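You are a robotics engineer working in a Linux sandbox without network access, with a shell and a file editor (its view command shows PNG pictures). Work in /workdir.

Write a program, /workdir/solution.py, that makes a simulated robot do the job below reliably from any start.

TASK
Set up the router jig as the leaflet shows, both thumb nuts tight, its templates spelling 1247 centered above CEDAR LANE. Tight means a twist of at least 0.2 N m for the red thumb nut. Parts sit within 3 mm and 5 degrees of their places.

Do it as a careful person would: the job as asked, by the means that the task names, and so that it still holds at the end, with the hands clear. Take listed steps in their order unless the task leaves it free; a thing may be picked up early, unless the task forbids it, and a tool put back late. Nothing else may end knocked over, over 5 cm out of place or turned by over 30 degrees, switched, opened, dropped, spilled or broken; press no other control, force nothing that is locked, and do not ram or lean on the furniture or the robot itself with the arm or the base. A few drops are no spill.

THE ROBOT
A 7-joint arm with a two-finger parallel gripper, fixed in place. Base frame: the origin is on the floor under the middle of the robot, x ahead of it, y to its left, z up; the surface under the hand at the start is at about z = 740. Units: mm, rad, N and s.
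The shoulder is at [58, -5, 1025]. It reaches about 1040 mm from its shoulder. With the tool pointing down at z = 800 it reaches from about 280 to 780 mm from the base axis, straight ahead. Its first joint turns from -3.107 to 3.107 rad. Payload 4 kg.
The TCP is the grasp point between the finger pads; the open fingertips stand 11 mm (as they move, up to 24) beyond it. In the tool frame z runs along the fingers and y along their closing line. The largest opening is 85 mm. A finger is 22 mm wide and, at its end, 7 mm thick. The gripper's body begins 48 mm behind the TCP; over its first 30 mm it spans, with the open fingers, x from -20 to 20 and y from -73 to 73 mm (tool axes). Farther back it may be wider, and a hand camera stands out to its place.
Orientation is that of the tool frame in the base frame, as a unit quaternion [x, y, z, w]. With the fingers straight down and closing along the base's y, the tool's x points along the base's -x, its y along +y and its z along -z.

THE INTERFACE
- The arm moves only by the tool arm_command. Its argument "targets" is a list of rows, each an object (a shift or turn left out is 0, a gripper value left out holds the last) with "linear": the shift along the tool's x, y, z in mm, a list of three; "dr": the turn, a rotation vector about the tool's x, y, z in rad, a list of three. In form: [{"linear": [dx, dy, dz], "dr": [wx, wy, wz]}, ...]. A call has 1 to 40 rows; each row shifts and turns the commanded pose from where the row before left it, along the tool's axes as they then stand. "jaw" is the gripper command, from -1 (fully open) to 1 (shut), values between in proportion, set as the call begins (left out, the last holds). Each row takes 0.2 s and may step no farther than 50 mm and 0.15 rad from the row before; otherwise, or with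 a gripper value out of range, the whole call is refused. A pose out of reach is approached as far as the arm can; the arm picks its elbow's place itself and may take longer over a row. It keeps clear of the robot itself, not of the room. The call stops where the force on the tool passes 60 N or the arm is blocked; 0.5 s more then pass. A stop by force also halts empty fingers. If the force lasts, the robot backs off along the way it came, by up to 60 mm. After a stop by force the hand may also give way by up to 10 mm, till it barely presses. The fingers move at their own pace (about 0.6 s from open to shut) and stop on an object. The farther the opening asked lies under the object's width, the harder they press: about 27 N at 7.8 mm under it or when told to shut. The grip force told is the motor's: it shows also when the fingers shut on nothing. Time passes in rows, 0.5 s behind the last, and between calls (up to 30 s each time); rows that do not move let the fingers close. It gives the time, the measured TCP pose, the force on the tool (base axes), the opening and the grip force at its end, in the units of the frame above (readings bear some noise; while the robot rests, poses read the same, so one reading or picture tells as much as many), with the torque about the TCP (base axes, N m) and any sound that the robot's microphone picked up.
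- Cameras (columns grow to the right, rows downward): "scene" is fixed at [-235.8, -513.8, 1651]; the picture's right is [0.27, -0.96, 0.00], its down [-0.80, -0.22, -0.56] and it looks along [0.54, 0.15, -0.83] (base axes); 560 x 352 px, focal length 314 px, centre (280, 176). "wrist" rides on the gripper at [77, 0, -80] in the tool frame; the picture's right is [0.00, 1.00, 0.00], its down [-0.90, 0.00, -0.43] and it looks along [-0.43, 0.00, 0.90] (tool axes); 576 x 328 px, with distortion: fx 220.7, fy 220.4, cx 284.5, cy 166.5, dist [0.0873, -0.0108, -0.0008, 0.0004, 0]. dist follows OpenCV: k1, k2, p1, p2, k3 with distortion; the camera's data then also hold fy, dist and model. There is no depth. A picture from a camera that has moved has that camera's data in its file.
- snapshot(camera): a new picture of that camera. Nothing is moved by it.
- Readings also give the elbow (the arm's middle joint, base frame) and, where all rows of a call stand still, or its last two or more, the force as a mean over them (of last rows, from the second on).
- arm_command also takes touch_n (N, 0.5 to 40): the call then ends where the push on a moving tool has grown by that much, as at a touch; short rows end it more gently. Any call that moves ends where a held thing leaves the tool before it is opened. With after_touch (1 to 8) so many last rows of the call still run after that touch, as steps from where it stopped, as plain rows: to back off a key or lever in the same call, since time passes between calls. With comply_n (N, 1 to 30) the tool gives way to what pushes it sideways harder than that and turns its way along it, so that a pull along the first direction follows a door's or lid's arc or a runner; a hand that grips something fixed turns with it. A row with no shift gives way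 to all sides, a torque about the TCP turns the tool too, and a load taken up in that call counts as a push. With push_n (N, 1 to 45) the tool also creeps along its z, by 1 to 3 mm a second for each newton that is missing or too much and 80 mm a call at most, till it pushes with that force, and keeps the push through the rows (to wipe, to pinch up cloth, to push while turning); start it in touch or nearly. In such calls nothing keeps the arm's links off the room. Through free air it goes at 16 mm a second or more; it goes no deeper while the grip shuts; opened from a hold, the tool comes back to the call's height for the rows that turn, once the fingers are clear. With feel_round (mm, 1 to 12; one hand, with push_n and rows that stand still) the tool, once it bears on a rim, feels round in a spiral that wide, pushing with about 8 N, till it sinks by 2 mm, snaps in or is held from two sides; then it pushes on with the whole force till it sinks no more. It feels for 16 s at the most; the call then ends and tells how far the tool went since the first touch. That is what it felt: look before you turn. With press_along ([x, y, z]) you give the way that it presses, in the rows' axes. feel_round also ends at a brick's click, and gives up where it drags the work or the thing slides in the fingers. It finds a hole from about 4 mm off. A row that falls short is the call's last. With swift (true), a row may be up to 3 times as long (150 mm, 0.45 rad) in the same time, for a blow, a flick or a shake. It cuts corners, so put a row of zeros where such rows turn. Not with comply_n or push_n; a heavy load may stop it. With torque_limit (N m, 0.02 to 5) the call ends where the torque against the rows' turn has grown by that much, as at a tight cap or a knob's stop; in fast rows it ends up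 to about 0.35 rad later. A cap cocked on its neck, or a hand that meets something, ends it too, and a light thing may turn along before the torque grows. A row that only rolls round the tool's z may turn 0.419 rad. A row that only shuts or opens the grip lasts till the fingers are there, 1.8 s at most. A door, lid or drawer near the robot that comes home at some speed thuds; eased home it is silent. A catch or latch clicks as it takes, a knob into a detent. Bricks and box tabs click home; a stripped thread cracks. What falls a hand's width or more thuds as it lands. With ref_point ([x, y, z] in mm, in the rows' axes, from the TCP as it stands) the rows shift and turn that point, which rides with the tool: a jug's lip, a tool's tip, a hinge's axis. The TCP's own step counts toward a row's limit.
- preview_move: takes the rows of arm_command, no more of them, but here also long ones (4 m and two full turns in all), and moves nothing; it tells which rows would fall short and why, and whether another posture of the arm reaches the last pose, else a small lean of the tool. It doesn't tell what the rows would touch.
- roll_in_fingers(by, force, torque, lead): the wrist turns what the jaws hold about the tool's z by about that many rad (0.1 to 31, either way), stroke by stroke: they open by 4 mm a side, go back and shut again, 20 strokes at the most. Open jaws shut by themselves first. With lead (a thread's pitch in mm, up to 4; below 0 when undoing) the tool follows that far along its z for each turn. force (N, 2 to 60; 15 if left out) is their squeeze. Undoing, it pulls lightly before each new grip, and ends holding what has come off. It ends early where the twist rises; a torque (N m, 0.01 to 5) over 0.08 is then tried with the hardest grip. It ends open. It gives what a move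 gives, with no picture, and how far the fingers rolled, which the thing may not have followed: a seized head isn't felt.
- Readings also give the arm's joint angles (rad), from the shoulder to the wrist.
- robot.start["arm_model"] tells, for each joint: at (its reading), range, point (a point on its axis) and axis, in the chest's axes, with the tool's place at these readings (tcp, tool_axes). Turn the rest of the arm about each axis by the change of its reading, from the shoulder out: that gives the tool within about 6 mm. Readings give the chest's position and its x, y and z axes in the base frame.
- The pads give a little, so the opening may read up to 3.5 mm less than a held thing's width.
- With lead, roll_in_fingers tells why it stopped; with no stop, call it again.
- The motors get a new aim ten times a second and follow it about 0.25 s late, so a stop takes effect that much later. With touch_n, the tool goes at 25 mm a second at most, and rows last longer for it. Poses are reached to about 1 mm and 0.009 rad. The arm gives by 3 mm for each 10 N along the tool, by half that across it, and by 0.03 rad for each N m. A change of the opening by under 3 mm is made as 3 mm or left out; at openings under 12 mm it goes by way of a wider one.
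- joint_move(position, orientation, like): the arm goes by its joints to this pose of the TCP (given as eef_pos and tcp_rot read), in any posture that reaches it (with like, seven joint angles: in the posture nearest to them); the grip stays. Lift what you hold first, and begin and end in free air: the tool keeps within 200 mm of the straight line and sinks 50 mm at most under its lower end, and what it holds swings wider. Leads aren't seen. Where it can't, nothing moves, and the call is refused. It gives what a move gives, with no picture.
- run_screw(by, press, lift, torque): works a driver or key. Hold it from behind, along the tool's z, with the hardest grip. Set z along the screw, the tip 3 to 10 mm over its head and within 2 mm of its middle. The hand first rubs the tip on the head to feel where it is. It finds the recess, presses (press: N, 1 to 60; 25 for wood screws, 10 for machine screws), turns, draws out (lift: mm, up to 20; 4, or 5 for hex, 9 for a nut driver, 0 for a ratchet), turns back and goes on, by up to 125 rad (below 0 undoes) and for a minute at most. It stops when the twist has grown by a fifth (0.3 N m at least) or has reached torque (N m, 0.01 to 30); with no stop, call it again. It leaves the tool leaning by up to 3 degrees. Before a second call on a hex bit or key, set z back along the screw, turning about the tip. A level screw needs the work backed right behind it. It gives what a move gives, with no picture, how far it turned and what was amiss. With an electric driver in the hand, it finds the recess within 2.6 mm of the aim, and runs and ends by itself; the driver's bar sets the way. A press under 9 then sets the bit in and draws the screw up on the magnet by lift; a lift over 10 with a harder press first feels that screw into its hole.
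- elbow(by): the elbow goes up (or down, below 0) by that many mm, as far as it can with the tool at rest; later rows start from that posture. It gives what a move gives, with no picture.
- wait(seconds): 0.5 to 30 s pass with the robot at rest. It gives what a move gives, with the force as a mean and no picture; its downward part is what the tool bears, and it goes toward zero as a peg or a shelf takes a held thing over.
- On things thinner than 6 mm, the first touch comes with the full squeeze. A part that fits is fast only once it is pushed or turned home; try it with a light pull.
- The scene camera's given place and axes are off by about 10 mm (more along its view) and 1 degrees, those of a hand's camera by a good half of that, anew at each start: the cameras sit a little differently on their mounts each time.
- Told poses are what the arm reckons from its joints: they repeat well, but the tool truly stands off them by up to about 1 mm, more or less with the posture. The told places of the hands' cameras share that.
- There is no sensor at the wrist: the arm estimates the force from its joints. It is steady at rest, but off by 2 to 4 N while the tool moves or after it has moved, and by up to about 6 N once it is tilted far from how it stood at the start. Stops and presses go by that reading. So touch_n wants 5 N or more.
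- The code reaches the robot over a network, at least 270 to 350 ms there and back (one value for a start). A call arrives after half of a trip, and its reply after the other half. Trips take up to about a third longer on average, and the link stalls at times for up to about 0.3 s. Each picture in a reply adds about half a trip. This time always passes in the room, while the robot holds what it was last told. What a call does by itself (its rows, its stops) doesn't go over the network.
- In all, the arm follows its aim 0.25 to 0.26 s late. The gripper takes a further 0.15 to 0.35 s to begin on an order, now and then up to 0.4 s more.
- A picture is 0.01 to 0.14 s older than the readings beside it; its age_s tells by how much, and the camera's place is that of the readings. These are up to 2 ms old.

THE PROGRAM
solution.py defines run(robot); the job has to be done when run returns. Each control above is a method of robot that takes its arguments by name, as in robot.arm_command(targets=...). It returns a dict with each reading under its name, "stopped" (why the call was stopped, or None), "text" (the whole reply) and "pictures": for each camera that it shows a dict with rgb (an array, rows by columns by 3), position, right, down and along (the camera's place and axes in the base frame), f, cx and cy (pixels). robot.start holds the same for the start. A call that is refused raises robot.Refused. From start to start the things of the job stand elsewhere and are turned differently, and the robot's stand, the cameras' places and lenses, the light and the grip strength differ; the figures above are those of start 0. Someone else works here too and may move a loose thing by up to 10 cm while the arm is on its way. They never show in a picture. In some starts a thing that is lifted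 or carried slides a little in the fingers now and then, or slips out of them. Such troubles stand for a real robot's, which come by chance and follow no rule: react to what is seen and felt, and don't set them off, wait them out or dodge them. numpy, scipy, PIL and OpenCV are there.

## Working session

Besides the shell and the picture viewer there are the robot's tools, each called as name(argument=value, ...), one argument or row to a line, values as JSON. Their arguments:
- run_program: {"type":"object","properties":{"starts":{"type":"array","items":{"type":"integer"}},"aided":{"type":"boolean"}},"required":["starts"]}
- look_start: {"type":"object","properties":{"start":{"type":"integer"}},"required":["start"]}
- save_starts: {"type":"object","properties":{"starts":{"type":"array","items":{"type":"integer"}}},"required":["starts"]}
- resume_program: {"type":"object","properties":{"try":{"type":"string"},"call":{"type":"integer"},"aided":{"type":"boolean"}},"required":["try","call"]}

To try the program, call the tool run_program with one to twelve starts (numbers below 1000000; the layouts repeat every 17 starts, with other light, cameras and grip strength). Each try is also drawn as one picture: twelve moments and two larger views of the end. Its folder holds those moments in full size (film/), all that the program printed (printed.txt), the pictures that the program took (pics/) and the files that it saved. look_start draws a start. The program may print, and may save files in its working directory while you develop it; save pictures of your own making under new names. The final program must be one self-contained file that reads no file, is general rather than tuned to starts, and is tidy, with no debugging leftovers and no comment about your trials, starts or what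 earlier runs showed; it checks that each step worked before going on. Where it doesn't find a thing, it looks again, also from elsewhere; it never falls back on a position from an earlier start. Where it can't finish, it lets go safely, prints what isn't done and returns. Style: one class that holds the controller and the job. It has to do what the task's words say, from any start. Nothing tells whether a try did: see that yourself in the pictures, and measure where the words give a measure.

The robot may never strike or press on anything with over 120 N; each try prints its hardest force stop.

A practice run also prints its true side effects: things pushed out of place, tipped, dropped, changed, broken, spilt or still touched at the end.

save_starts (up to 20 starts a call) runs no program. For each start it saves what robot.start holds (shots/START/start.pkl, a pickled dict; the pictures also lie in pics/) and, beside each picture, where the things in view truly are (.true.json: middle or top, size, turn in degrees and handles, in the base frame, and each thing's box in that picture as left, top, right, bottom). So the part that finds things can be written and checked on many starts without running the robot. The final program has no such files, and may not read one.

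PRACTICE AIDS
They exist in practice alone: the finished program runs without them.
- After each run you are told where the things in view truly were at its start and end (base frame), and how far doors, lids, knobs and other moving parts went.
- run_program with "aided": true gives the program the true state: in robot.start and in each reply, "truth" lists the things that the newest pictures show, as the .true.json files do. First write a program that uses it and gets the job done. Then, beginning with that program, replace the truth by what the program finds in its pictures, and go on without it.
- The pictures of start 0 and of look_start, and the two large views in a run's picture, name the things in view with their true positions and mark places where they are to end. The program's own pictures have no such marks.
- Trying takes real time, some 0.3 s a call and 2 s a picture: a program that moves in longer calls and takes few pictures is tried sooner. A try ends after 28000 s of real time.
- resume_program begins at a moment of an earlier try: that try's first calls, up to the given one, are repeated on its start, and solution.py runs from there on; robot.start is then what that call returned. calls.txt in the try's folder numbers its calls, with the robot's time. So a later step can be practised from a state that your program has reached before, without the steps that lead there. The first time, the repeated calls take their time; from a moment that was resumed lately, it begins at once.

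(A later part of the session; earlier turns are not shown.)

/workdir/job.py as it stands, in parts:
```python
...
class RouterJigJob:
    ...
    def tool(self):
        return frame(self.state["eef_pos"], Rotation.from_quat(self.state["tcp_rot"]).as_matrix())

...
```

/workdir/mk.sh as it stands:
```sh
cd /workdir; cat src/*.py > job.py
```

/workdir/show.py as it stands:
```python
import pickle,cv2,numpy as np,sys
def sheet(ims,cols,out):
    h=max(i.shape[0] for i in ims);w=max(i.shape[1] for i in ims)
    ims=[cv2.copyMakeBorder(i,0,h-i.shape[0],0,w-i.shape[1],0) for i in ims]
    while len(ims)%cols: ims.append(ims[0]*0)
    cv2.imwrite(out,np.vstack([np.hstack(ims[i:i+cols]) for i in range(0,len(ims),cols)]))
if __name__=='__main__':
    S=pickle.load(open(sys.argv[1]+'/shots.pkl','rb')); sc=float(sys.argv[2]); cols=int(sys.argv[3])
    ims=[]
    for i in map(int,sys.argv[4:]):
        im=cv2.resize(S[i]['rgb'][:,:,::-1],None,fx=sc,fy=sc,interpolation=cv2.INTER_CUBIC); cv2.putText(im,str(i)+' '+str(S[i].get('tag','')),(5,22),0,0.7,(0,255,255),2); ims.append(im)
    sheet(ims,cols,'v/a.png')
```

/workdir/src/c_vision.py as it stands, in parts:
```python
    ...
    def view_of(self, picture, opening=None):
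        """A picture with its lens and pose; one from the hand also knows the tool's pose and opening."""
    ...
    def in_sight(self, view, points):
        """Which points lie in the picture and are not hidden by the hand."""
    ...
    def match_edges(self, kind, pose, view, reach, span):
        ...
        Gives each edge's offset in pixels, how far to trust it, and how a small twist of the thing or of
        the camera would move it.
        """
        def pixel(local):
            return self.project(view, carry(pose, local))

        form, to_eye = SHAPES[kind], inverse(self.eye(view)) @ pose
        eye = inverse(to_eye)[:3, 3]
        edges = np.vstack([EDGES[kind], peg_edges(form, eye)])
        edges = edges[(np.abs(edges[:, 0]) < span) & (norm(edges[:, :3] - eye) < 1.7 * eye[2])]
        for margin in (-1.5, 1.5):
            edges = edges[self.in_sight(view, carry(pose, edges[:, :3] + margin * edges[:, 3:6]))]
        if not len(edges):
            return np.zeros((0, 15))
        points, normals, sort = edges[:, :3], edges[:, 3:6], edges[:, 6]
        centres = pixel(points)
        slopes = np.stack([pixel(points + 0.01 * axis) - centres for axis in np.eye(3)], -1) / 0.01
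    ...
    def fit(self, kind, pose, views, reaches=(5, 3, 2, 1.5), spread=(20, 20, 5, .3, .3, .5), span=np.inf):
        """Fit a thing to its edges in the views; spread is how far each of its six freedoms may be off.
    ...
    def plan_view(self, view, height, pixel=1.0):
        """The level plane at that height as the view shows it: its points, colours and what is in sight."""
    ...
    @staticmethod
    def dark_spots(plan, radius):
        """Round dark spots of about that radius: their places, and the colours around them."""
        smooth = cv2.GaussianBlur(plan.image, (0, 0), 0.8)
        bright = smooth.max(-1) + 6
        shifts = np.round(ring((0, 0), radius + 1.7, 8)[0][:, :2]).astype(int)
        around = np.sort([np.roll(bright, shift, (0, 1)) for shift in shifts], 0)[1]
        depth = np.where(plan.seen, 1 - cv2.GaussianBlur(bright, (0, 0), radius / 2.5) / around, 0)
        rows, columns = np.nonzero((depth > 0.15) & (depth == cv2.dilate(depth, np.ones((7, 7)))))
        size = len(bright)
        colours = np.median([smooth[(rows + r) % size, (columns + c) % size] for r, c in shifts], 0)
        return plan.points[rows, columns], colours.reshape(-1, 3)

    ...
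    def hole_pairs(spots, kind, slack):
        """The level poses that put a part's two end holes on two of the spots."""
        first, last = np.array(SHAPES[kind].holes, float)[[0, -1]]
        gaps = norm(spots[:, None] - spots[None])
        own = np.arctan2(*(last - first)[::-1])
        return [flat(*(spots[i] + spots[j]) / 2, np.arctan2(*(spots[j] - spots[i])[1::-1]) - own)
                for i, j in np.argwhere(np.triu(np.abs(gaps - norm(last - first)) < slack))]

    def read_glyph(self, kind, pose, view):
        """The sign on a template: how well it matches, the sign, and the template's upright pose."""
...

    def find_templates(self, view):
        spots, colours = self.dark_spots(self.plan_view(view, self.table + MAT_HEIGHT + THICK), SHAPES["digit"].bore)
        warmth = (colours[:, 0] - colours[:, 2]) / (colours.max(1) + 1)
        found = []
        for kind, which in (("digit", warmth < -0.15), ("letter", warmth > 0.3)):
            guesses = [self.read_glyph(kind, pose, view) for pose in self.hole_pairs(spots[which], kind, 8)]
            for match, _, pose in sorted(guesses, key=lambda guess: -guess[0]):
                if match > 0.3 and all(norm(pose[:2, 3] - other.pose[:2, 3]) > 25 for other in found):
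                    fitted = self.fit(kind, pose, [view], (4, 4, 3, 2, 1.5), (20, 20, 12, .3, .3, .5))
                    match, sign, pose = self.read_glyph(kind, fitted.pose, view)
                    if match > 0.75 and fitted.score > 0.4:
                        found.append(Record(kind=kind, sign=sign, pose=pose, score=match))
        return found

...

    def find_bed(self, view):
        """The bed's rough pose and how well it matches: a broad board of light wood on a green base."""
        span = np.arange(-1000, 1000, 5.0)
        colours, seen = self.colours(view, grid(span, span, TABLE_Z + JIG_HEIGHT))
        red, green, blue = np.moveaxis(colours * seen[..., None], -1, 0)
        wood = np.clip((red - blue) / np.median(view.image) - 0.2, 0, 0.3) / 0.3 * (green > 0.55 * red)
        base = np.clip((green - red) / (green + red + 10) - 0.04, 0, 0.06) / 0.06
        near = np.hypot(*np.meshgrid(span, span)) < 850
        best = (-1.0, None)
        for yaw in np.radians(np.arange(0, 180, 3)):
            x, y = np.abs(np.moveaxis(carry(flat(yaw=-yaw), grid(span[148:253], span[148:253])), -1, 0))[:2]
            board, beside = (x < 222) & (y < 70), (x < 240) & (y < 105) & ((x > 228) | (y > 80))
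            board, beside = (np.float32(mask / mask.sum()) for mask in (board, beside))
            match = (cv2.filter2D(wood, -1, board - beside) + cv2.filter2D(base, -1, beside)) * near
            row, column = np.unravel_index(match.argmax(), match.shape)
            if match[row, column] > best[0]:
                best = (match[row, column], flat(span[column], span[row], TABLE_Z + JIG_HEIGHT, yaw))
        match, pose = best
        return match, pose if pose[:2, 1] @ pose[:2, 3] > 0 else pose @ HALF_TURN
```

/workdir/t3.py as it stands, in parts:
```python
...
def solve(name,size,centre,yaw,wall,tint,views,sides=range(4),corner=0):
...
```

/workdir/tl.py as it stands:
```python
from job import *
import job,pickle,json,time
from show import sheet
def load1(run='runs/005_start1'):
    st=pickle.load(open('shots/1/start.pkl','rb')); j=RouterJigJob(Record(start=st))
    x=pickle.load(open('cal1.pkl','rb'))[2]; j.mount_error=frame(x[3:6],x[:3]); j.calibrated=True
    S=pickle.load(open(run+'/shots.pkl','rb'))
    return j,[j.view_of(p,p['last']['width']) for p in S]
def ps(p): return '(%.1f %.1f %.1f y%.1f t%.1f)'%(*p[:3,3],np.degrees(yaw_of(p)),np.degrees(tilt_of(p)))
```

```bash
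cd /workdir; cat > src/a_head.py <<'E'
"""Set up the router letter jig: rails, clamp bars, thumb nuts, then 1247 above CEDAR LANE.

Poses are 4 x 4 matrices in mm. A part's frame lies in the middle of its top face, with z up and y
along the line on which it is gripped. The jig's frame lies in the middle of the bed, level with the
tops of its end blocks, with x along the writing and y toward the leaflet.
"""
from itertools import product
from types import SimpleNamespace as Record

import cv2
import numpy as np
from scipy.optimize import least_squares
from scipy.spatial.transform import Rotation

# The words, each with its row (1 is nearer the leaflet) and its first column.
WORDS = (("1247", 1, 3), ("CEDAR", -1, 0), ("LANE", -1, 6))

THICK = 10.0  # of rails, bars and templates
POST_X, POST_Y, STUD_TOP, DOWEL_TOP = 205.0, 60.0, 33.0, 20.0
PIN_Y, PIN_HEIGHT, COLUMNS = 17.0, 7.0, 36.0 * (np.arange(10) - 4.5)
NUT_RADIUS, NUT_HEIGHT, THREAD_PITCH = 12.5, 15.0, 1.0
TABLE_Z, JIG_HEIGHT, MAT_HEIGHT, RACK_HEIGHT = 740.0, 38.0, 8.0, 16.0

GRIP_DEPTH = 8.5  # of the fingertips under a part's top
CRUISE = STUD_TOP + 14  # the hand and what it holds travel this high over the jig
NEAR, FAR = 160.0, 260.0  # heights of the camera for close and for wide views
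TOUCH = 6.0  # N
WIDE_OPEN = 85.0


def shape(size, tint, faces=((0, 0),), thick=THICK, holes=(), bore=0.0, pegs=(), peg_tint=(-.5, -.5, -.5)):
    """A kind of thing: level faces of that size, with holes, and round pegs (x, y, foot, top, radius, rounding).

    A tint is the mix of R, G, B in which a face or peg stands out from what lies behind it.
    """
    return Record(size=size, tint=tint, faces=faces, thick=thick, holes=holes, bore=bore,
                  pegs=np.reshape(pegs, (-1, 6)).astype(float), peg_tint=peg_tint)


SHAPES = {
    "bed": shape((452, 170), (1, 0, -1), thick=JIG_HEIGHT, peg_tint=(-1, 0, 1),
                 pegs=[(x, y, 10, DOWEL_TOP if y else STUD_TOP, 3, 1)
                       for x in (-POST_X, POST_X) for y in (-POST_Y, 0, POST_Y)]),
    "wide rail": shape((440, 43), (-.4, 0, 1), holes=[(-POST_X, 0), (POST_X, 0)], bore=3.5,
                       pegs=[(x, y, 0, PIN_HEIGHT, 2, 2) for x in COLUMNS for y in (-PIN_Y, PIN_Y)]),
    "narrow rail": shape((440, 14), (-.4, 0, 1), holes=[(-POST_X, 0), (POST_X, 0)], bore=3.5,
                         pegs=[(x, 0, 0, PIN_HEIGHT, 2, 2) for x in COLUMNS]),
    "clamp bar": shape((150, 24), (-1, 0, .3), holes=[(-POST_Y, 0), (0, 0), (POST_Y, 0)], bore=3.3),
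    "thumb nut": shape((2 * NUT_RADIUS,) * 2, (0, 0, 0), faces=(), thick=NUT_HEIGHT, holes=[(0, 0)], bore=3,
                       pegs=[(0, 0, -9.5, 0, NUT_RADIUS, 1)], peg_tint=(.7, -1, -.2)),
    "digit": shape((34, 54), (-1, 0, 1), holes=[(0, -21.5), (0, 21.5)], bore=2.5),
    "letter": shape((34, 54), (1, 0, -1), holes=[(0, -21.5), (0, 21.5)], bore=2.5),
}
RAILS, TEMPLATES = ("wide rail", "narrow rail"), ("digit", "letter")
RIM, HOLE, PEG = range(3)  # the sorts of edge

# The strokes cut into the templates, as runs of x, y in mm.
GLYPHS = {
    "1": [(3.5, 13, 3.5, -13), (2.5, 12, -3, 6.5)],
    "2": [(-6.5, 10.5, -3, 12, 2, 12, 5.5, 9.5, 6.2, 5, 4, 0, -6.5, -11.7, 6.5, -11.7)],
    "4": [(4.5, 13, 4.5, -13), (-1, 7.5, -7.8, -5.3, -1, -5.5), (5, -5.5, 7.8, -5.5)],
    "5": [(5, 12, -5, 12, -6.2, 0), (-1.5, 2, 2, 1.5, 5.5, -1.5, 6.2, -6, 4, -10.5, -1, -12, -6.3, -10.3)],
    "7": [(-6.5, 12, 6, 12, -3.5, -13)],
    "A": [(-9.2, -13, 0, 12.5, 9.2, -13), (-1.2, -6.2, 1.2, -6.2)],
    "C": [(-.7, 11.7, -3, 10.5, -6, 6, -7, 0, -6, -6, -3, -10.5, -.7, -11.7), (4.2, 11.5, 6.5, 10.3),
          (4.2, -11.5, 6.5, -10.3)],
    "D": [(-8.7, 13, -8.7, -13), (-3, 12, 2, 11.5, 6.5, 8, 8.8, 2, 8.8, -2, 6.5, -8, 2, -11.5, -3, -12)],
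    "E": [(-6.2, 13, -6.2, -13), (-.5, 12, 6, 12), (-.5, 0, 5, 0), (-.5, -12, 6, -12)],
    "L": [(-6.2, 13, -6.2, -11.7, 6.5, -11.7)],
    "M": [(-9.5, -13, -9.5, 13), (-8, 12, -2.3, -6.5), (2.3, -6.5, 8, 12), (9.5, 13, 9.5, -13)],
    "N": [(-7.5, 13, -7.5, -13), (-1.9, 5.5, 6.5, -12), (7.5, 13, 7.5, -13)],
    "R": [(-7, 13, -7, -13), (-1.2, 12, 2, 11.5, 5.3, 8.5, 5.8, 4, 3.5, -.5, -1.2, -2), (0, -2, 6.5, -13)],
}


class Failed(Exception):
    """A step that did not work."""


# ---------------------------------------------------------------------------------------- geometry

def frame(position=(0, 0, 0), turn=(0, 0, 0)):
    """A pose from a position and a rotation vector or matrix."""
    pose = np.eye(4)
    turn = np.array(turn, float)
    pose[:3, :3] = turn if turn.ndim == 2 else cv2.Rodrigues(turn)[0]
    pose[:3, 3] = position
    return pose


def flat(x=0.0, y=0.0, z=0.0, yaw=0.0):
    return frame((x, y, z), (0, 0, yaw))


def inverse(pose):
    return frame(-pose[:3, 3] @ pose[:3, :3], pose[:3, :3].T)


def carry(pose, points):
    return np.asarray(points, float) @ pose[:3, :3].T + pose[:3, 3]


def turn_of(pose):
    return Rotation.from_matrix(pose[:3, :3]).as_rotvec()


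def nudged(pose, shift=(0, 0, 0), turn=(0, 0, 0)):
    """The pose shifted along, and turned in place about, the base's axes."""
    return frame(pose[:3, 3] + shift, frame(turn=turn)[:3, :3] @ pose[:3, :3])


def yaw_of(pose):
    return np.arctan2(pose[1, 0], pose[0, 0])


def tilt_of(pose):
    return np.arccos(min(1.0, abs(pose[2, 2])))


def gap(pose, other):
    return norm(pose[:3, 3] - other[:3, 3])


def wrap(angle):
    return (angle + np.pi) % (2 * np.pi) - np.pi


def norm(vectors):
    return np.linalg.norm(vectors, axis=-1)


def squared_up(axes):
    """The rotation nearest to three rounded axes."""
    u, _, vt = np.linalg.svd(np.array(axes, float).T)
    return u @ vt


def grid(xs, ys, z=0.0):
    x, y = np.meshgrid(xs, ys)
    return np.stack([x, y, np.full_like(x, z, dtype=float)], -1)


def ring(centre, radius, count):
    """Points on a level circle, and their outward normals."""
    angles = np.arange(count) * 2 * np.pi / count
    normals = np.stack([np.cos(angles), np.sin(angles), 0 * angles], -1)
    return np.array([*centre, 0.0]) + radius * normals, normals


def between(start, end, pace=45.0, swing=0.0):
    """Poses on the straight way to the end, a row apart; swing is a turn about the vertical made on the way."""
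    shift, rest = end[:3, 3] - start[:3, 3], turn_of(flat(yaw=-swing) @ end @ inverse(start))
    count = int(max(norm(shift) / pace, (abs(swing) + norm(rest)) / 0.14)) + 1
    return [nudged(nudged(start, part * shift, part * rest), turn=(0, 0, part * swing))
            for part in np.arange(1, count + 1) / count]


def skin(box, spacing):
    """Points on the faces of a box that is given by two corners."""
    axes = [np.linspace(low, high, int((high - low) / spacing) + 2) for low, high in zip(*box)]
    points = np.stack(np.meshgrid(*axes), -1).reshape(-1, 3)
    return points[np.any((points == box[0]) | (points == box[1]), 1)]


# ------------------------------------------------------------------------------------------ shapes

def face_edges(kind):
    """The level edges of a thing, clear of its corners: rows of point, outward normal and sort."""
    form, rows = SHAPES[kind], []
    for middle in form.faces:
        for axis, side in product((0, 1), (-1, 1)):
            reach, normal = form.size[1 - axis] / 2 - 3, side * np.eye(3)[axis]
            places = np.linspace(-reach, reach, int(4 * reach ** 0.6))
            if kind == "bed" and axis == 1:  # only the end blocks are that wide
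                places = np.add.outer((-POST_X, POST_X), np.linspace(-16, 16, 20)).ravel()
            rows += [[*((*middle, 0) + normal * form.size[axis] / 2 + place * np.eye(3)[1 - axis]), *normal, RIM]
                     for place in places]
    for middle in form.holes:
        rows += [[*point, *-normal, HOLE] for point, normal in zip(*ring(middle, form.bore, 16))]
    return np.array(rows)


def peg_edges(kind, eye):
    """The outlines of a thing's pegs as seen from the eye: rows of point, outward normal and sort."""
    rows = [np.zeros((0, 7))]
    for x, y, foot, top, radius, rounding in SHAPES[kind].pegs:
        points, normals = ring((x, y), radius, int(4 + 4 * radius))
        slope = np.arctan2(np.sum((points - eye) * normals, 1), eye[2] - top)
        points -= np.where(slope > 0, rounding * (1 - np.cos(slope)), 0)[:, None] * normals
        points[:, 2] = np.where(slope > 0, top - rounding * (1 - np.sin(slope)), foot)
        rows.append(np.c_[points, normals, np.full(len(points), PEG)])
        away = np.array([x - eye[0], y - eye[1]])
        if norm(away) > 2 * radius:
            for side in (-1, 1):
                angle = np.arctan2(away[1], away[0]) + side * np.arccos(-radius / norm(away))
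                c, s = np.cos(angle), np.sin(angle)
                rows.append([[x + radius * c, y + radius * s, z, c, s, 0, PEG]
                             for z in np.linspace(foot, top - rounding, 5)[1:-1]])
    return np.vstack(rows)


def solid_boxes(kind):
    """Boxes, as two corners each, that hold a thing's body and then its pegs."""
    form = SHAPES[kind]
    x, y = np.divide(form.size, 2)
    return np.array([((-x, -y, -form.thick), (x, y, 0))]
                    + [((x - r, y - r, min(foot, 0)), (x + r, y + r, top)) for x, y, foot, top, r, _ in form.pegs])


def holes_of(part):
    return carry(part.pose, [(*hole, 0) for hole in SHAPES[part.kind].holes])


def corners_of(part):
    return carry(part.pose, list(product(*BOXES[part.kind][0].T)))


def glyph_face(strokes):
    """A template's face, 1 where it is solid, at 2 pixels a mm over x -14 .. 14 and y -25 .. 25."""
    face = np.full((408, 232), 255, np.uint8)
    for stroke in strokes:
        run = np.round(np.reshape(stroke, (-1, 2)) * 8 + (115.5, 203.5)).astype(np.int32)
        cv2.polylines(face, [run], False, 0, 28)
    face[:97] = face[311:] = 255
    for row in (32, 376):
        cv2.circle(face, (116, row), 20, 0, -1)
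    return cv2.GaussianBlur(face.astype(np.float32) / 255, (0, 0), 5)[4::4, 4::4]


def fingertip(opening):
    """How far the fingertips stand beyond the TCP."""
    return float(np.interp(opening, (0, 20, 30, 42, 55, 64, 75, 85), (24, 24, 23.5, 22.3, 20, 18, 14.8, 11)))


def hand_boxes(opening):
    """Boxes in the tool frame, as two corners each, that hold the two fingers, then their links and the palm."""
    half, tip = opening / 2, fingertip(opening)
    boxes = [((-11.3, side * (half - .3), tip - 40), (11.3, side * (half + 7.3), tip + .3)) for side in (-1, 1)]
    for side in (-1, 1):
        boxes += [((-14, side * (half + 6), tip - 45), (14, side * (half + 16), tip - 20)),
                  ((-20, side * (half + 2), -70), (20, side * (half / 2 + 58), tip - 38))]
    return np.sort(np.array(boxes + [((-20, -45, -80), (20, 45, -48))], float), axis=1)


def hand_points(opening):
    """Points on the hand, its camera and the wrist, in the tool frame."""
    boxes = hand_boxes(opening)
    behind = np.array([((40, -48, -115), (102, 48, -68)), ((-48, -48, -300), (48, 48, -80))], float)
    return np.vstack([skin(box, spacing) for some, spacing in ((boxes[:2], 3), (boxes[2:], 9), (behind, 25))
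                      for box in some])


EDGES = {kind: face_edges(kind) for kind in SHAPES}
BOXES = {kind: solid_boxes(kind) for kind in SHAPES}
FACES = {sign: glyph_face(strokes) for sign, strokes in GLYPHS.items()}
FACE_POINTS = grid(np.arange(-28, 29) / 2, np.arange(-50, 51) / 2)
HALF_TURN = flat(yaw=np.pi)
FINGERS_DOWN = frame(turn=(np.pi, 0, 0))  # the tool, with the camera on the side of +x


E
cat > src/b_init.py <<'E'
class RouterJigJob:
    """Looks, moves and does the job."""

    def __init__(self, robot):
        self.robot = robot
        self.state = robot.start
        self.arm = robot.start["arm_model"]
        self.chest = np.array(robot.start["chest position"])
        self.aim = self.tool()  # the commanded pose, from which the next rows start
        wrist = robot.start["pictures"]["wrist"]
        camera = frame(wrist["position"], squared_up([wrist[k] for k in ("right", "down", "along")]))
        self.mount = inverse(frame(self.state["eef_pos"], squared_up(self.arm["tool_axes"]))) @ camera
        self.mount_error = np.eye(4)  # from where the hand camera is told to be to where it is
        self.calibrated = False
        self.table = TABLE_Z
        self.jig = None
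        self.loose, self.placed = [], []
        self.held = None  # the part in the fingers; its grip is its pose in the tool frame

E
python - <<'E'
s=open('src/c_vision.py').read()
s=s.replace('peg_edges(form, eye)','peg_edges(kind, eye)')
a=s.index('    def find_templates'); b=s.index('    def find_bed')
s=s[:a]+'''    def find_templates(self, view, plan):
        spots, colours = self.dark_spots(plan, SHAPES["digit"].bore)
        warmth = (colours[:, 0] - colours[:, 2]) / (colours.max(1) + 1)
        found = []
        for kind, which in (("digit", warmth < -0.15), ("letter", warmth > 0.3)):
            guesses = [self.read_glyph(kind, pose, view) for pose in self.hole_pairs(spots[which], kind, 8)]
            for match, _, pose in sorted(guesses, key=lambda guess: -guess[0]):
                if match > 0.3 and all(norm(pose[:2, 3] - other.pose[:2, 3]) > 25 for other in found):
                    fitted = self.fit(kind, pose, [view], (4, 4, 3, 2, 1.5), (20, 20, 12, .3, .3, .5))
                    match, sign, pose = self.read_glyph(kind, fitted.pose, view)
                    if match > 0.75 and fitted.score > 0.4:
                        found.append(Record(kind=kind, sign=sign, pose=pose, score=match, views=[view]))
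        return found

    def find_strips(self, kinds, views, plans):
        """The rails or clamp bars in the views, found by their end holes and tried by their edges."""
        def grey(colours):
            return np.ptp(colours, axis=-1) < 0.25 * (colours.max(-1) + 10)

        form, spots = SHAPES[kinds[0]], []
        for view, plan in zip(views, plans):
            places, colours = self.dark_spots(plan, form.bore, 0.3)
            spots += [Record(place=place, view=view, off=norm(place - self.eye(view)[:3, 3]))
                      for place in places[grey(colours)]]
        spots = [spot for spot in spots if not any(
            other.off < spot.off and other.view is not spot.view and norm(other.place - spot.place) < 6 for other in spots)]
        found, reach = [], form.holes[-1][0]
        for guess in self.hole_pairs(np.reshape([spot.place for spot in spots], (-1, 3)), kinds[0], reach / 6):
            line = carry(guess, grid(np.linspace(-reach, reach, 40), [0.0]))
            ends = [min(spots, key=lambda spot: norm(spot.place - end)).view for end in line[0, [0, -1]]]
            ends = ends[:1] if ends[0] is ends[1] else ends
            if np.mean(np.concatenate([grey(colours[seen]) for colours, seen in
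                                       (self.colours(view, line) for view in ends)])) < 0.8:
                continue
            for kind in kinds:
                fitted = self.fit(kind, guess, ends, (5, 4, 3, 2, 1.5), (20, 20, 20, .1, .15, .5))
                if fitted.score > 0.55 and fitted.shares[HOLE] > 0.6:
                    found.append(Record(kind=kind, sign=None, pose=fitted.pose, score=fitted.shares.sum(), views=ends))
        return found

    def find_nuts(self, view, plan):
        red, green, blue = np.moveaxis(plan.image, -1, 0)
        mask = np.uint8((red > 2.6 * green + 10) & (red > 2 * blue + 10) & (green < 1.5 * blue + 15) & plan.seen)
        _, _, boxes, middles = cv2.connectedComponentsWithStats(cv2.morphologyEx(mask, cv2.MORPH_OPEN, np.ones((5, 5))))
        found = []
        for box, middle in zip(boxes[1:], middles[1:]):
            if 250 < box[4] < 1500:
                on_plan, eye = plan.points[0, 0] + (*middle, 0), self.eye(view)[:3, 3]
                guess = frame(on_plan + (0, 0, 5))
                fitted = self.fit("thumb nut", guess, [view], (6, 4, 3, 2, 1.5), (20, 20, 5, .2, .2, .01))
                if fitted.score > 0.5 and fitted.shares[HOLE] > 0.5:
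                    found.append(Record(kind="thumb nut", sign=None, pose=fitted.pose, score=fitted.score, views=[view]))
        return found

    def find_parts(self, views, level):
        """The parts in the views whose tops lie near that level, the best find for each."""
        plans = [self.plan_view(view, level) for view in views]
        found = self.find_strips(RAILS, views, plans) if self.count(self.placed, RAILS) < 3 else []
        for view, plan in zip(views, plans):
            found += self.find_templates(view, plan) + self.find_nuts(view, plan)
            found += self.find_strips(("clamp bar",), [view], [plan])
        kept = []
        for part in sorted(found, key=lambda part: -part.score):
            if self.table < part.pose[2, 3] < self.table + 90 and not any(self.alike(part, other) for other in kept):
                kept.append(part)
        return kept

    @staticmethod
    def alike(part, other, within=20.0):
        """Whether two finds are of one thing."""
        same = part.kind == other.kind or any({part.kind, other.kind} == set(kinds) for kinds in (RAILS, TEMPLATES))
        return same and norm(part.pose[:2, 3] - other.pose[:2, 3]) < within

    @staticmethod
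    def count(parts, kinds):
        return sum(part.kind in kinds for part in parts)

'''+s[b:]
s=s.replace('def dark_spots(plan, radius):','def dark_spots(plan, radius, least=0.15):').replace('(depth > 0.15)','(depth > least)')
s=s.replace("on_plan, eye = plan.points[0, 0] + (*middle, 0), self.eye(view)[:3, 3]\n                guess = frame(on_plan + (0, 0, 5))","guess = frame(plan.points[0, 0] + (*middle, 5))")
s+='''
    # --------------------------------------------------------------------- calibrating the camera

    def calibrate(self, views):
        """Find how the hand camera truly sits, from templates that are seen from several sides."""
        groups = []
        for view in views:
            for part in self.find_templates(view, self.plan_view(view, self.table + MAT_HEIGHT + THICK)):
                group = next((g for g in groups if g[0].sign == part.sign and gap(g[0].pose, part.pose) < 55), None)
                groups.append([part]) if group is None else group.append(part)
        groups = [group for group in groups if len(group) > 2]
        if len(groups) < 4:
            raise Failed("too few templates are in sight to calibrate the camera")
        in_camera = [[(part.views[0].told, carry(inverse(self.eye(part.views[0])), holes_of(part))) for part in group]
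                     for group in groups]

        def scatter(error):
            mount_error = frame(error[:3], error[3:] / 200)
            places = [np.array([carry(told @ mount_error, holes) for told, holes in finds]) for finds in in_camera]
            return np.concatenate([(place - np.median(place, 0)).ravel() for place in places] + [error / 30])

        error = least_squares(scatter, np.zeros(6), loss="soft_l1").x
        firsts = [inverse(self.eye(group[0].views[0])) @ group[0].pose for group in groups]
        self.mount_error, self.calibrated = frame(error[:3], error[3:] / 200), True
        poses = [self.eye(group[0].views[0]) @ first for group, first in zip(groups, firsts)]

        # Then all edges at once, with each template's own unknowns eliminated.
        for reaches in ((6, 4, 3), (3, 2), (2,), (1.5,), (1.5,)):
            system, pull = np.diag(1 / np.square([10, 10, 10, .05, .05, .05])), np.zeros(6)
            fits = [self.fit(group[0].kind, pose, [part.views[0] for part in group], reaches)
                    for group, pose in zip(groups, poses)]
            for fitted in (fitted for fitted in fits if fitted.score > 0.3):
                weighted = fitted.camera_slopes.T * fitted.weight
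                shared = weighted @ fitted.slopes
                system += weighted @ fitted.camera_slopes - shared @ np.linalg.solve(fitted.system, shared.T)
                pull += weighted @ fitted.rest
            step = np.linalg.solve(system, pull)
            self.mount_error, poses = self.mount_error @ frame(step[:3], step[3:]), [fitted.pose for fitted in fits]
        if np.median([fitted.shares[HOLE] for fitted in fits]) < 0.75:
            raise Failed("the views do not agree on how the camera sits")
        self.table = np.median([pose[2, 3] for pose in poses]) - MAT_HEIGHT - THICK

'''
open('src/c_vision.py','w').write(s)
E
sh mk.sh; cat > t7.py <<'E'
from tl import *
j,V=load1()
np.set_printoptions(precision=2,suppress=True,linewidth=150)
print(j.mount_error[:3,3],np.degrees(turn_of(j.mount_error)))
for vs in ((0,10,5,12,15,25,20,27),(0,10,5,12),(15,25,20,27),(3,13,8,9,18,28,23,24),range(30)):
    j.mount_error=np.eye(4); j.calibrated=False; j.table=740
    t=time.time(); j.calibrate([V[i] for i in vs]); print(j.mount_error[:3,3],np.degrees(turn_of(j.mount_error)),j.table,time.time()-t)
for vs in ((0,),(9,),(18,),(30,39),(36,44),(47,)):
    t=time.time(); print(vs,[(p.kind,p.sign,ps(p.pose),round(float(p.score),2)) for p in j.find_parts([V[i] for i in vs],761)],time.time()-t)
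E
python t7.py
```

```text
Traceback (most recent call last):
  File "/workdir/t7.py", line 2, in <module>
    j,V=load1()
        ~~~~~^^
  File "/workdir/tl.py", line 5, in load1
    st=pickle.load(open('shots/1/start.pkl','rb')); j=RouterJigJob(Record(start=st))
                                                      ~~~~~~~~~~~~^^^^^^^^^^^^^^^^^^
  File "/workdir/job.py", line 269, in __init__
    self.aim = self.tool()  # the commanded pose, from which the next rows start
               ^^^^^^^^^
AttributeError: 'RouterJigJob' object has no attribute 'tool'
```

```bash
cd /workdir; cat > src/d_move.py <<'E'
    # -------------------------------------------------------------------------------------- moving

    def call(self, control, **arguments):
        """Use one of the robot's controls; gives why it stopped, if it did."""
        self.state = getattr(self.robot, control)(**arguments)
        return self.state["stopped"]

    def tool(self):
        return frame(self.state["eef_pos"], Rotation.from_quat(self.state["tcp_rot"]).as_matrix())

    def bearing(self, pose):
        """The direction in which a pose lies from the arm's first joint, and its distance."""
        offset = (pose[:3, 3] - self.chest - self.arm["point"][0])[:2]
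        return np.arctan2(offset[1], offset[0]), norm(offset)

    def posture(self, pose):
        """The joint angles that reach a pose with the elbow up, and how far they stay from their limits."""
        bearing = self.bearing(pose)[0]
        angles = np.array([bearing, 0.6, 0, 1.5, 0, 1.0, wrap(yaw_of(pose) - bearing)])
        free, scale = [0, 1, 3, 4, 5, 6], np.array([1, 1, 1, 300, 300, 300.0])
        for _ in range(25):
            moved, axes, points = frame(self.chest), [], []
            for axis, point, angle in zip(np.array(self.arm["axis"]), self.arm["point"], angles - self.arm["at"]):
                axes.append(moved[:3, :3] @ axis)
                points.append(carry(moved, point))
                moved = moved @ frame(point, axis * angle) @ frame(np.negative(point))
            tool = moved @ frame(self.arm["tcp"], squared_up(self.arm["tool_axes"]))
            miss = np.r_[pose[:3, 3] - tool[:3, 3], turn_of(pose @ inverse(tool))] * scale
            if norm(miss) < 0.5:
                angles[6] = wrap(angles[6])
                low, high = np.transpose(self.arm["range"])
                return angles, min(*(angles - low), *(high - angles), angles[3] - 0.3)
            slopes = (np.c_[np.cross(axes, tool[:3, 3] - points), axes] * scale)[free]
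            step = np.linalg.solve(slopes @ slopes.T + 25 * np.eye(6), slopes @ miss)
            angles[free] += step * min(1, 0.5 / np.abs(step).max())
        return angles, -1.0

    def within_reach(self, pose):
        """Whether the arm reaches a pose with the hand over the work, in front of the leaflet."""
        x, y, z = carry(inverse(self.jig) @ pose, hand_points(WIDE_OPEN)).T
        leaflet = (np.abs(x) < 260) & (y > 130 + 0.65 * (z + JIG_HEIGHT)) & (z < 240)
        return not leaflet.any() and self.posture(pose)[1] > 0.06

    def follow(self, poses, **options):
        """Move the tool through the poses, a row each; gives why it stopped, if it did."""
        for first in range(0, len(poses), 40):
            rows = []
            for pose in poses[first:first + 40]:
                step = inverse(self.aim) @ pose
                rows.append({"linear": step[:3, 3].tolist(), "dr": turn_of(step).tolist()})
                self.aim = frame(pose[:3, 3], squared_up(pose[:3, :3].T))
            stopped = self.call("arm_command", targets=rows, **options)
            if stopped:
                self.aim = self.tool()
                return stopped
        return None

    def move(self, poses, **options):
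        """Follow poses through free air."""
        stopped = self.follow(poses, **options)
        if stopped:
            raise Failed(f"a move was stopped: {stopped}")

    def set_opening(self, opening):
        self.follow([self.aim], jaw=1 - 2 * opening / WIDE_OPEN)

    def raised(self, pose, opening):
        """The pose, lifted as far as the hand and what it holds need to pass over everything."""
        points = hand_points(opening)
        if self.held:
            points = np.vstack([points, corners_of(Record(kind=self.held.kind, pose=self.held.grip))])
        return nudged(pose, (0, 0, max(0.0, self.jig[2, 3] + CRUISE - carry(pose, points)[:, 2].min())))

    def travel(self, goal, opening=None):
        """Go up, across and down to the goal; empty fingers take the given opening on the way."""
        narrowest = min(self.state["width"], WIDE_OPEN if opening is None else opening)
        start, end = self.raised(self.aim, narrowest), self.raised(goal, narrowest)
        if gap(start, self.aim) > 1:
            self.move(between(self.aim, start, 20))
        angles, now = self.posture(end)[0], self.state["joint angles"]
        (first, first_reach), (last, last_reach) = self.bearing(start), self.bearing(end)
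        way = []
        for pose in between(start, end, 36, angles[6] - now[6] + last - first):
            bearing, reach = self.bearing(pose)
            outward = max(0.0, min(first_reach, last_reach, 380) - reach)
            way.append(self.raised(nudged(pose, (outward * np.cos(bearing), outward * np.sin(bearing), 0)), narrowest))
        if gap(end, goal) > 1:
            way += [end, end] + between(end, goal, 20)
        self.move(way, **({} if opening is None else {"jaw": 1 - 2 * opening / WIDE_OPEN}))
        if abs(self.state["joint angles"][2]) > 0.4 or gap(self.tool(), goal) > 4:
            self.move(between(self.aim, nudged(end, (0, 0, 30)), 20))
            self.go_by_joints(self.aim)
            self.move(between(self.aim, goal, 20))

    def go_by_joints(self, goal):
        stopped = self.call("joint_move", position=goal[:3, 3].tolist(), like=self.posture(goal)[0].tolist(),
                            orientation=Rotation.from_matrix(goal[:3, :3]).as_quat().tolist())
        self.aim = self.tool() if stopped else goal
        if stopped:
            raise Failed(f"a move was stopped: {stopped}")

    def settle(self, goal, arm, tolerance):
        """Bring the tool to the goal so that points at that arm from it are within tolerance, as seen from above.

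        The robot ends each move a little off and ignores very short ones, so it goes aside and comes anew.
        """
        turn_errors, shift_errors = [], []
        for _ in range(15):
            if abs(turn_of(self.tool() @ inverse(goal))[2]) * arm < tolerance and norm(turn_of(self.tool() @ inverse(goal))) < 0.01:
                break
            turn_errors.append(turn_of(self.tool() @ inverse(self.aim)))
            turned = nudged(goal, turn=-np.sum(turn_errors, 0) / (len(turn_errors) + 2))
            turned[:3, 3] = self.aim[:3, 3]
            aside = nudged(turned, turn=(0, 0, 0.025))
            self.move([aside, aside, turned])
        for _ in range(15):
            miss = self.tool()[:3, 3] - goal[:3, 3]
            if norm(miss[:2]) < tolerance and abs(miss[2]) < 1:
                break
            shift_errors.append(self.tool()[:3, 3] - self.aim[:3, 3])
            shifted = frame(goal[:3, 3] - np.sum(shift_errors, 0) / (len(shift_errors) + 2), self.aim[:3, :3])
            self.move([nudged(shifted, aside) for aside in ((4, 0, 2), (4, 0, 2), (0, 4, 2), (0, 4, 2), (0, 0, 0))])

    # ------------------------------------------------------------------------------------- looking

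    def snapshot(self):
        reply = self.robot.snapshot(camera="wrist")
        return self.view_of(reply["pictures"]["wrist"], self.state["width"])

    def look(self, point, height, heading, lean=0.2, back=0.0):
        """A view from that height over a point, or from as near as the arm gets.

        The camera is on the hand's side toward heading and stands back along that line; lean lifts it.
        """
        bearing, reach = self.bearing(frame(point))
        inward = np.sign(520 - reach) * np.array([np.cos(bearing), np.sin(bearing), 0])
        for shift, turn in product((0, 40, 80, 130, 200), (0, np.pi, np.pi / 2, -np.pi / 2)):
            turned = flat(yaw=heading + turn) @ FINGERS_DOWN @ frame(turn=(0, lean, 0))
            place = carry(flat(*point, heading + turn), (back, 0, height)) + shift * inward
            goal = frame(place - carry(turned, (self.mount @ self.mount_error)[:3, 3]), turned[:3, :3])
            if self.within_reach(goal):
                self.travel(goal, WIDE_OPEN)
                return self.snapshot()
        raise Failed("a place to look from is out of reach")

    def look_over(self, x, y, z, height, heading, **options):
        """The same, for a point and heading in the jig's frame."""
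        return self.look(carry(self.jig, (x, y, z)), height, yaw_of(self.jig) + heading, **options)

    def note(self, views, level):
        """Bring the list of loose parts up to date with the views, and give those that they show."""
        def plain(point):
            return any(self.in_sight(view, point + [(8, 8, 0), (8, -8, 0), (-8, 8, 0), (-8, -8, 0)]).all()
                       and norm((point - self.eye(view)[:3, 3])[:2]) < 0.8 * (self.eye(view)[2, 3] - point[2])
                       for view in views)

        found = [part for part in self.find_parts(views, level)
                 if not any(self.alike(part, other, 8) for other in self.placed)]
        self.loose = found + [old for old in self.loose if not any(self.alike(old, part) for part in found)
                              and not all(plain(hole) for hole in holes_of(old))]
        return found

    def sweep(self, xs, y):
        """Wide views along the bench."""
        return [self.look_over(x, y, -20, FAR, np.pi * (x < 0)) for x in xs]

    def survey(self):
        """Find the jig, calibrate the hand camera over the templates, and list the loose parts."""
        match, self.jig = self.find_bed(self.view_of(self.robot.start["pictures"]["scene"]))
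        start = nudged(flat(*carry(self.jig, (0, -40, 200)), self.bearing(self.jig)[0]) @ FINGERS_DOWN)
        self.go_by_joints(start)
        match, self.jig = self.find_bed(self.look_over(0, 0, 0, FAR + 40, np.pi / 2))
        views, wide = [], []
        for side in (-1, 1):
            out, x = np.pi * (side < 0), side * 360
            wide += self.sweep([x], -65)
            views += [wide[-1], self.look_over(x, -65, -20, 220, np.pi / 2 - side * 0.6, lean=0.6, back=-40),
                      self.look_over(x, -65, -20, 150, np.pi / 2, lean=-0.1, back=50),
                      self.look_over(x, -65, -20, 180, out + np.pi, lean=0.4)]
            wide += self.sweep([side * 200], -150)
        self.calibrate(views)
        wide += self.sweep([0], -100)
        self.jig = self.fit("bed", self.find_bed(wide[-1])[1], wide[-1:], (12, 8, 5, 3, 2), (20, 20, 2, .001, .001, .1)).pose
        self.note(wide, self.table + 21)

    def measure_jig(self):
        views = [self.look_over(x, 0, 0, NEAR - 10, heading) for x, heading in
                 ((POST_X, 0), (POST_X, np.pi), (-POST_X, np.pi), (-POST_X, 0))]
        fitted = self.fit("bed", self.jig, views, (6, 4, 2, 1.5, 1.5), (20, 20, 3, .002, .01, .1))
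        if fitted.score < 0.6:
            raise Failed("the bed's end blocks are not where they seemed to be")
        self.jig = fitted.pose

E
cat > src/e_job.py <<'E'
    # ---------------------------------------------------------------------------- handling a part

    def close_views(self, part):
        """Near views of a part: one of a small part, one of each end of a rail."""
        if part.kind in RAILS:
            return [self.look(end, NEAR, yaw_of(self.jig) + np.pi * (carry(inverse(self.jig), end)[0] < 0))
                    for end in holes_of(part)]
        heading = yaw_of(part.pose) + np.pi / 2 * (part.kind == "clamp bar")
        bearing = self.bearing(part.pose)[0]
        heading = bearing if part.kind == "thumb nut" else bearing + wrap(2 * (heading - bearing)) / 2
        return [self.look(part.pose[:3, 3], NEAR + 30 * (part.kind == "clamp bar"), heading)]

    def locate(self, kind, sign, target):
        """Find a loose part of that kind from close by, searching the bench if it is not where it was."""
        sweeps = [((-370, -200, 0, 200, 370), -100), ((450, 280, 100, -100, -280, -450), -30)]
        for _ in range(8):
            known = [part for part in self.loose if (part.kind, part.sign) == (kind, sign)]
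            if known:
                old = min(known, key=lambda part: gap(part.pose, target))
                views = self.close_views(old)
                for part in self.note(views, old.pose[2, 3]):
                    if self.alike(part, old) and (part.kind, part.sign) == (kind, sign):
                        return part
                self.loose = [part for part in self.loose if part is not old]
            elif sweeps:
                self.note(self.sweep(*sweeps.pop(0)), self.table + 25)
        raise Failed("it is nowhere to be seen")

    def room(self, points, others):
        """The least distance from the points to the table, the bed and the other parts."""
        least = points[:, 2].min() - self.table + 3
        for other in others + [Record(kind="bed", pose=self.jig)]:
            local, boxes = carry(inverse(other.pose), points), BOXES[other.kind]
            local = local[np.all((local > boxes[:, 0].min(0) - 6) & (local < boxes[:, 1].max(0) + 6), 1), None]
            if len(local):
                least = min(least, np.maximum(boxes[:, 0] - local, local - boxes[:, 1]).max(-1).min())
        return least

    def grips(self, part, across):
        """The ways to grip a part, or to grip it across, the best first."""
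        width = SHAPES[part.kind].size[not across]
        turns = np.arange(12) * np.pi / 6 if part.kind == "thumb nut" else np.array([0, np.pi]) + across * np.pi / 2
        shifts = (0, 3, -3, 6, -6, 9, -9) if part.kind in TEMPLATES else (0, 20, -20) if part.kind == "clamp bar" else (0,)
        others = [other for other in self.loose + self.placed if other is not part and gap(other.pose, part.pose) < 350]
        floor, ways = corners_of(part)[:, 2].min() + 1.2, []
        for turn, lean, shift, play in product(turns, (0, .2, -.2, .35, .5, .65), shifts, (4, 2)):
            hold = (flat(shift, 0, 11 * np.sin(abs(lean)) - GRIP_DEPTH, turn) @ FINGERS_DOWN
                    @ frame(turn=(0, lean, 0)) @ frame((0, 0, -fingertip(width))))
            fingers = np.vstack([skin(box, 99) for box in hand_boxes(width + 2 * play)[:2]])
            sunk = floor - carry(part.pose @ hold, fingers + (0, 0, fingertip(width) - fingertip(width + 2 * play)))[:, 2].min()
            hold = flat(z=max(0.0, sunk)) @ hold
            tool = part.pose @ hold
            room = self.room(carry(tool, hand_points(width + 2 * play)), others)
            outward = abs(carry(inverse(self.jig) @ tool, (100, 0, -90))[0])
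            cost = (8 * abs(lean) + 0.2 * min(abs(shift), 10) + 0.7 * (4 - play) + max(0.0, sunk) + 3 * max(0.0, 2 - room)
                    + 0.3 * abs(wrap(yaw_of(tool) - self.bearing(tool)[0])) + 0.1 * max(0.0, outward - 500))
            ways.append(Record(hold=hold, width=width, opening=width + 2 * play, room=room, cost=cost))
        return sorted(ways, key=lambda way: way.cost)

    def plan(self, part, target, across=False):
        """Choose a grip that the arm reaches at both ends; a part that looks the same turned may be set turned."""
        turns = (0,) if part.sign else np.arange(12) * np.pi / 6 if part.kind == "thumb nut" else (0, np.pi)
        for way in self.grips(part, across):
            tool = part.pose @ way.hold
            if self.within_reach(tool) and self.within_reach(self.raised(tool, way.width)):
                for end in sorted((target @ flat(yaw=turn) for turn in turns), key=lambda end: abs(
                        wrap(yaw_of(end @ way.hold) - self.bearing(end)[0])) + (part.kind in RAILS) * norm(turn_of(end @ inverse(part.pose)))):
                    if self.within_reach(end @ way.hold):
                        return Record(**vars(way), target=end)
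        raise Failed("the arm does not reach it")

    def pick(self, part, way):
        """Grip the part after a last look from just above it, and lift it."""
        self.travel(part.pose @ flat(z=40) @ way.hold, way.opening)
        view = self.snapshot()
        pose = self.fit(part.kind, part.pose, part.views + [view], (6, 4, 2, 1.5), (20, 20, 10, .3, .3, .001 if part.kind == "thumb nut" else .5)).pose
        if self.fit(part.kind, pose, [view], (2,), (.1, .1, .1, .002, .002, .002)).score < 0.4:
            raise Failed("it has moved")
        part.pose = pose
        grasp = pose @ way.hold
        above = pose @ flat(z=THICK + PIN_HEIGHT) @ way.hold
        self.move(between(self.aim, above, 15))
        self.settle(above, 0, 0.6)
        if self.follow(between(self.aim, nudged(self.aim, grasp[:3, 3] - self.tool()[:3, 3]), 3), touch_n=TOUCH):
            short = gap(self.tool(), grasp)
            self.follow(between(self.aim, self.aim @ frame((0, 0, -2))))
            if short > 3:
                raise Failed("the fingers met something")
        self.set_opening(0)
        if not -4 < self.state["width"] - way.width < 1.5:
            self.set_opening(way.opening)
            raise Failed("the fingers did not close on it")
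        grip = inverse(self.tool()) @ pose
        grip[1, 3] = 0
        self.held = Record(kind=part.kind, sign=part.sign, grip=grip, way=way, origin=pose)
        self.loose = [other for other in self.loose if other is not part]
        self.move(between(self.aim, nudged(self.aim, (0, 0, 15)), 5))

    def check_grip(self):
        """See how the held part lies in the fingers; gives its pose."""
        held = self.held
        if self.state["width"] < held.way.width - 4:
            raise Failed("it slipped out of the fingers")
        view = self.snapshot()
        fitted = self.fit(held.kind, view.tool @ held.grip, [view], (8, 5, 3, 2, 1.5), (3, 1, 1, .02, .05, .001 if held.kind == "thumb nut" else .02))
        if fitted.score < 0.4:
            raise Failed("it is not seen in the fingers")
        held.grip = inverse(view.tool) @ fitted.pose
        return fitted.pose

    def release(self):
        """Open the fingers and lift them off the part; gives the part."""
        held, self.held = self.held, None
        part = Record(kind=held.kind, sign=held.sign, pose=self.tool() @ held.grip)
        self.loose.append(part)
        self.set_opening(held.way.width + 7)
        self.move(between(self.aim, nudged(self.aim, (0, 0, 40)), 10))
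        return part

    def line_up(self, target, entry, tolerance):
        """Hold the part just over the pegs that it is to go on, whose tops are entry above its underside."""
        over = target @ flat(z=entry + 5)
        self.travel(over @ inverse(self.held.grip))
        self.check_grip()
        goal = over @ inverse(self.held.grip)
        self.move(between(self.aim, goal, 10))
        self.settle(goal, np.abs(SHAPES[self.held.kind].holes).max(), tolerance)

    def lower(self, depth, pace=2.5):
        return self.follow(between(self.aim, nudged(self.aim, (0, 0, -depth)), pace), touch_n=TOUCH)

    def set_on(self, kind, sign, target, entry):
        part = self.locate(kind, sign, target)
        way = self.plan(part, target)
        self.pick(part, way)
        self.line_up(way.target, entry, 0.3)
        self.lower(entry + 5.5)
        self.check_grip()
        part = self.release()
        self.loose.remove(part)
        self.placed.append(part)

    def work(self):
        self.survey()
        self.measure_jig()
        self.set_on("wide rail", None, self.jig @ flat(0, 0, THICK), STUD_TOP)
        for y in (POST_Y, -POST_Y):
            self.set_on("narrow rail", None, self.jig @ flat(0, y, THICK), DOWEL_TOP)
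        for x in (-POST_X, POST_X):
            self.set_on("clamp bar", None, self.jig @ flat(x, 0, 2 * THICK, np.pi / 2), STUD_TOP - THICK)
E
cat > src/z_run.py <<'E'


def run(robot):
    RouterJigJob(robot).work()
E
python - <<'E'
s=open('/workdir/src/a_head.py').read()
s=s.replace('from itertools import product','from functools import lru_cache\nfrom itertools import product')
s=s.replace('def hand_points(opening):','@lru_cache(maxsize=None)\ndef hand_points(opening):')
open('/workdir/src/a_head.py','w').write(s)
E
sh mk.sh; python t7.py
```

```text
[-9.07  6.14 -6.81] [ 0.23 -0.63  0.92]
[-9.18  5.9  -6.54] [ 0.17 -0.56  0.75] 740.8748870539471 3.221661329269409
[-9.15  6.56 -6.57] [ 0.32 -0.56  0.56] 740.8474072645784 1.5703139305114746
[-9.01  5.75 -6.89] [ 0.14 -0.6   0.92] 740.8701048392975 1.4838066101074219
[-9.42  6.46 -7.05] [ 0.31 -0.52  1.07] 740.9730699607207 2.736212968826294
[-9.28  6.   -6.81] [ 0.19 -0.57  0.88] 740.8773064022109 11.406898736953735
(0,) [('clamp bar', None, '(546.9 -287.4 756.7 y87.9 t0.4)', 1.84), ('thumb nut', None, '(451.3 -349.7 763.6 y0.0 t3.1)', 1.0), ('digit', '7', '(503.9 -292.9 757.8 y-3.7 t0.3)', 0.98), ('letter', 'A', '(389.9 -281.5 757.8 y-92.1 t2.6)', 0.98), ('letter', 'C', '(299.5 -243.1 759.1 y-158.0 t0.1)', 0.98), ('digit', '2', '(406.3 -222.5 759.8 y97.2 t1.2)', 0.98), ('letter', 'D', '(475.2 -224.8 759.1 y-92.2 t0.7)', 0.98), ('letter', 'R', '(381.4 -347.1 759.0 y-56.9 t3.3)', 0.96), ('letter', 'E', '(265.0 -350.5 760.0 y163.1 t0.7)', 0.96)] 0.8562536239624023
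(9,) [('clamp bar', None, '(547.0 -287.4 756.6 y88.0 t1.7)', 1.92), ('thumb nut', None, '(451.9 -350.3 761.8 y-0.0 t2.2)', 1.0), ('digit', '7', '(503.5 -292.6 758.9 y-3.7 t0.9)', 0.98), ('digit', '2', '(406.2 -222.0 759.0 y97.1 t1.5)', 0.98), ('letter', 'D', '(474.8 -224.8 759.9 y-92.2 t1.0)', 0.98), ('letter', 'A', '(390.0 -281.4 760.0 y-92.0 t2.9)', 0.98), ('letter', 'C', '(299.0 -242.8 757.6 y-158.1 t1.2)', 0.98), ('letter', 'R', '(381.5 -347.3 757.9 y-57.3 t2.4)', 0.97), ('letter', 'E', '(263.7 -350.9 757.8 y164.0 t1.8)', 0.96)] 0.8887860774993896
(18,) [('clamp bar', None, '(555.5 543.2 754.3 y93.1 t5.1)', 1.89), ('letter', 'L', '(308.3 433.6 759.9 y-89.9 t3.0)', 0.98), ('letter', 'N', '(389.8 493.0 762.2 y-90.5 t5.5)', 0.98), ('digit', '5', '(472.7 433.7 759.8 y-90.1 t2.7)', 0.98), ('letter', 'A', '(472.7 374.1 760.2 y-90.3 t1.1)', 0.97), ('digit', '1', '(390.1 433.6 759.7 y-90.1 t0.9)', 0.97), ('digit', '4', '(307.1 372.6 756.4 y-90.3 t2.6)', 0.97), ('letter', 'M', '(390.0 373.8 759.9 y-89.7 t1.7)', 0.96), ('thumb nut', None, '(500.5 526.6 761.2 y-0.0 t2.5)', 0.92)] 0.46599507331848145
(30, 39) [('narrow rail', None, '(360.0 83.2 766.1 y-89.5 t0.3)', 2.93), ('wide rail', None, '(309.1 82.8 766.4 y-89.6 t0.4)', 2.56), ('letter', 'A', '(472.6 373.5 758.2 y-89.6 t0.7)', 0.99), ('letter', 'D', '(475.1 -224.6 758.9 y-92.1 t0.4)', 0.98), ('digit', '4', '(307.3 373.2 758.2 y-89.8 t0.4)', 0.97), ('letter', 'M', '(389.5 373.3 758.4 y-89.8 t0.1)', 0.96)] 2.2293052673339844
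(36, 44) [('narrow rail', None, '(361.6 83.5 768.6 y-89.8 t2.0)', 2.77), ('wide rail', None, '(310.0 83.0 767.6 y-89.8 t0.6)', 2.51), ('letter', 'A', '(472.9 373.4 759.3 y-90.0 t0.6)', 0.99), ('letter', 'D', '(475.5 -224.5 759.0 y-92.1 t0.2)', 0.98), ('digit', '2', '(406.5 -222.1 758.9 y97.1 t0.1)', 0.98)] 0.7761664390563965
(47,) [('narrow rail', None, '(360.7 82.6 766.3 y90.4 t12.5)', 2.6), ('digit', '5', '(472.7 433.1 758.3 y-89.3 t0.6)', 0.98), ('letter', 'A', '(390.4 -280.6 760.5 y-92.1 t0.1)', 0.97), ('letter', 'A', '(472.8 372.9 758.7 y-89.9 t0.3)', 0.97), ('letter', 'D', '(475.7 -224.9 759.2 y-92.0 t0.4)', 0.97), ('letter', 'L', '(308.3 431.2 760.1 y-91.2 t1.1)', 0.96), ('digit', '1', '(389.7 432.9 758.4 y-89.8 t0.3)', 0.96), ('digit', '2', '(406.6 -222.2 759.4 y97.5 t0.1)', 0.96), ('letter', 'M', '(389.8 373.4 758.1 y-89.5 t0.5)', 0.96)] 0.9529373645782471
```

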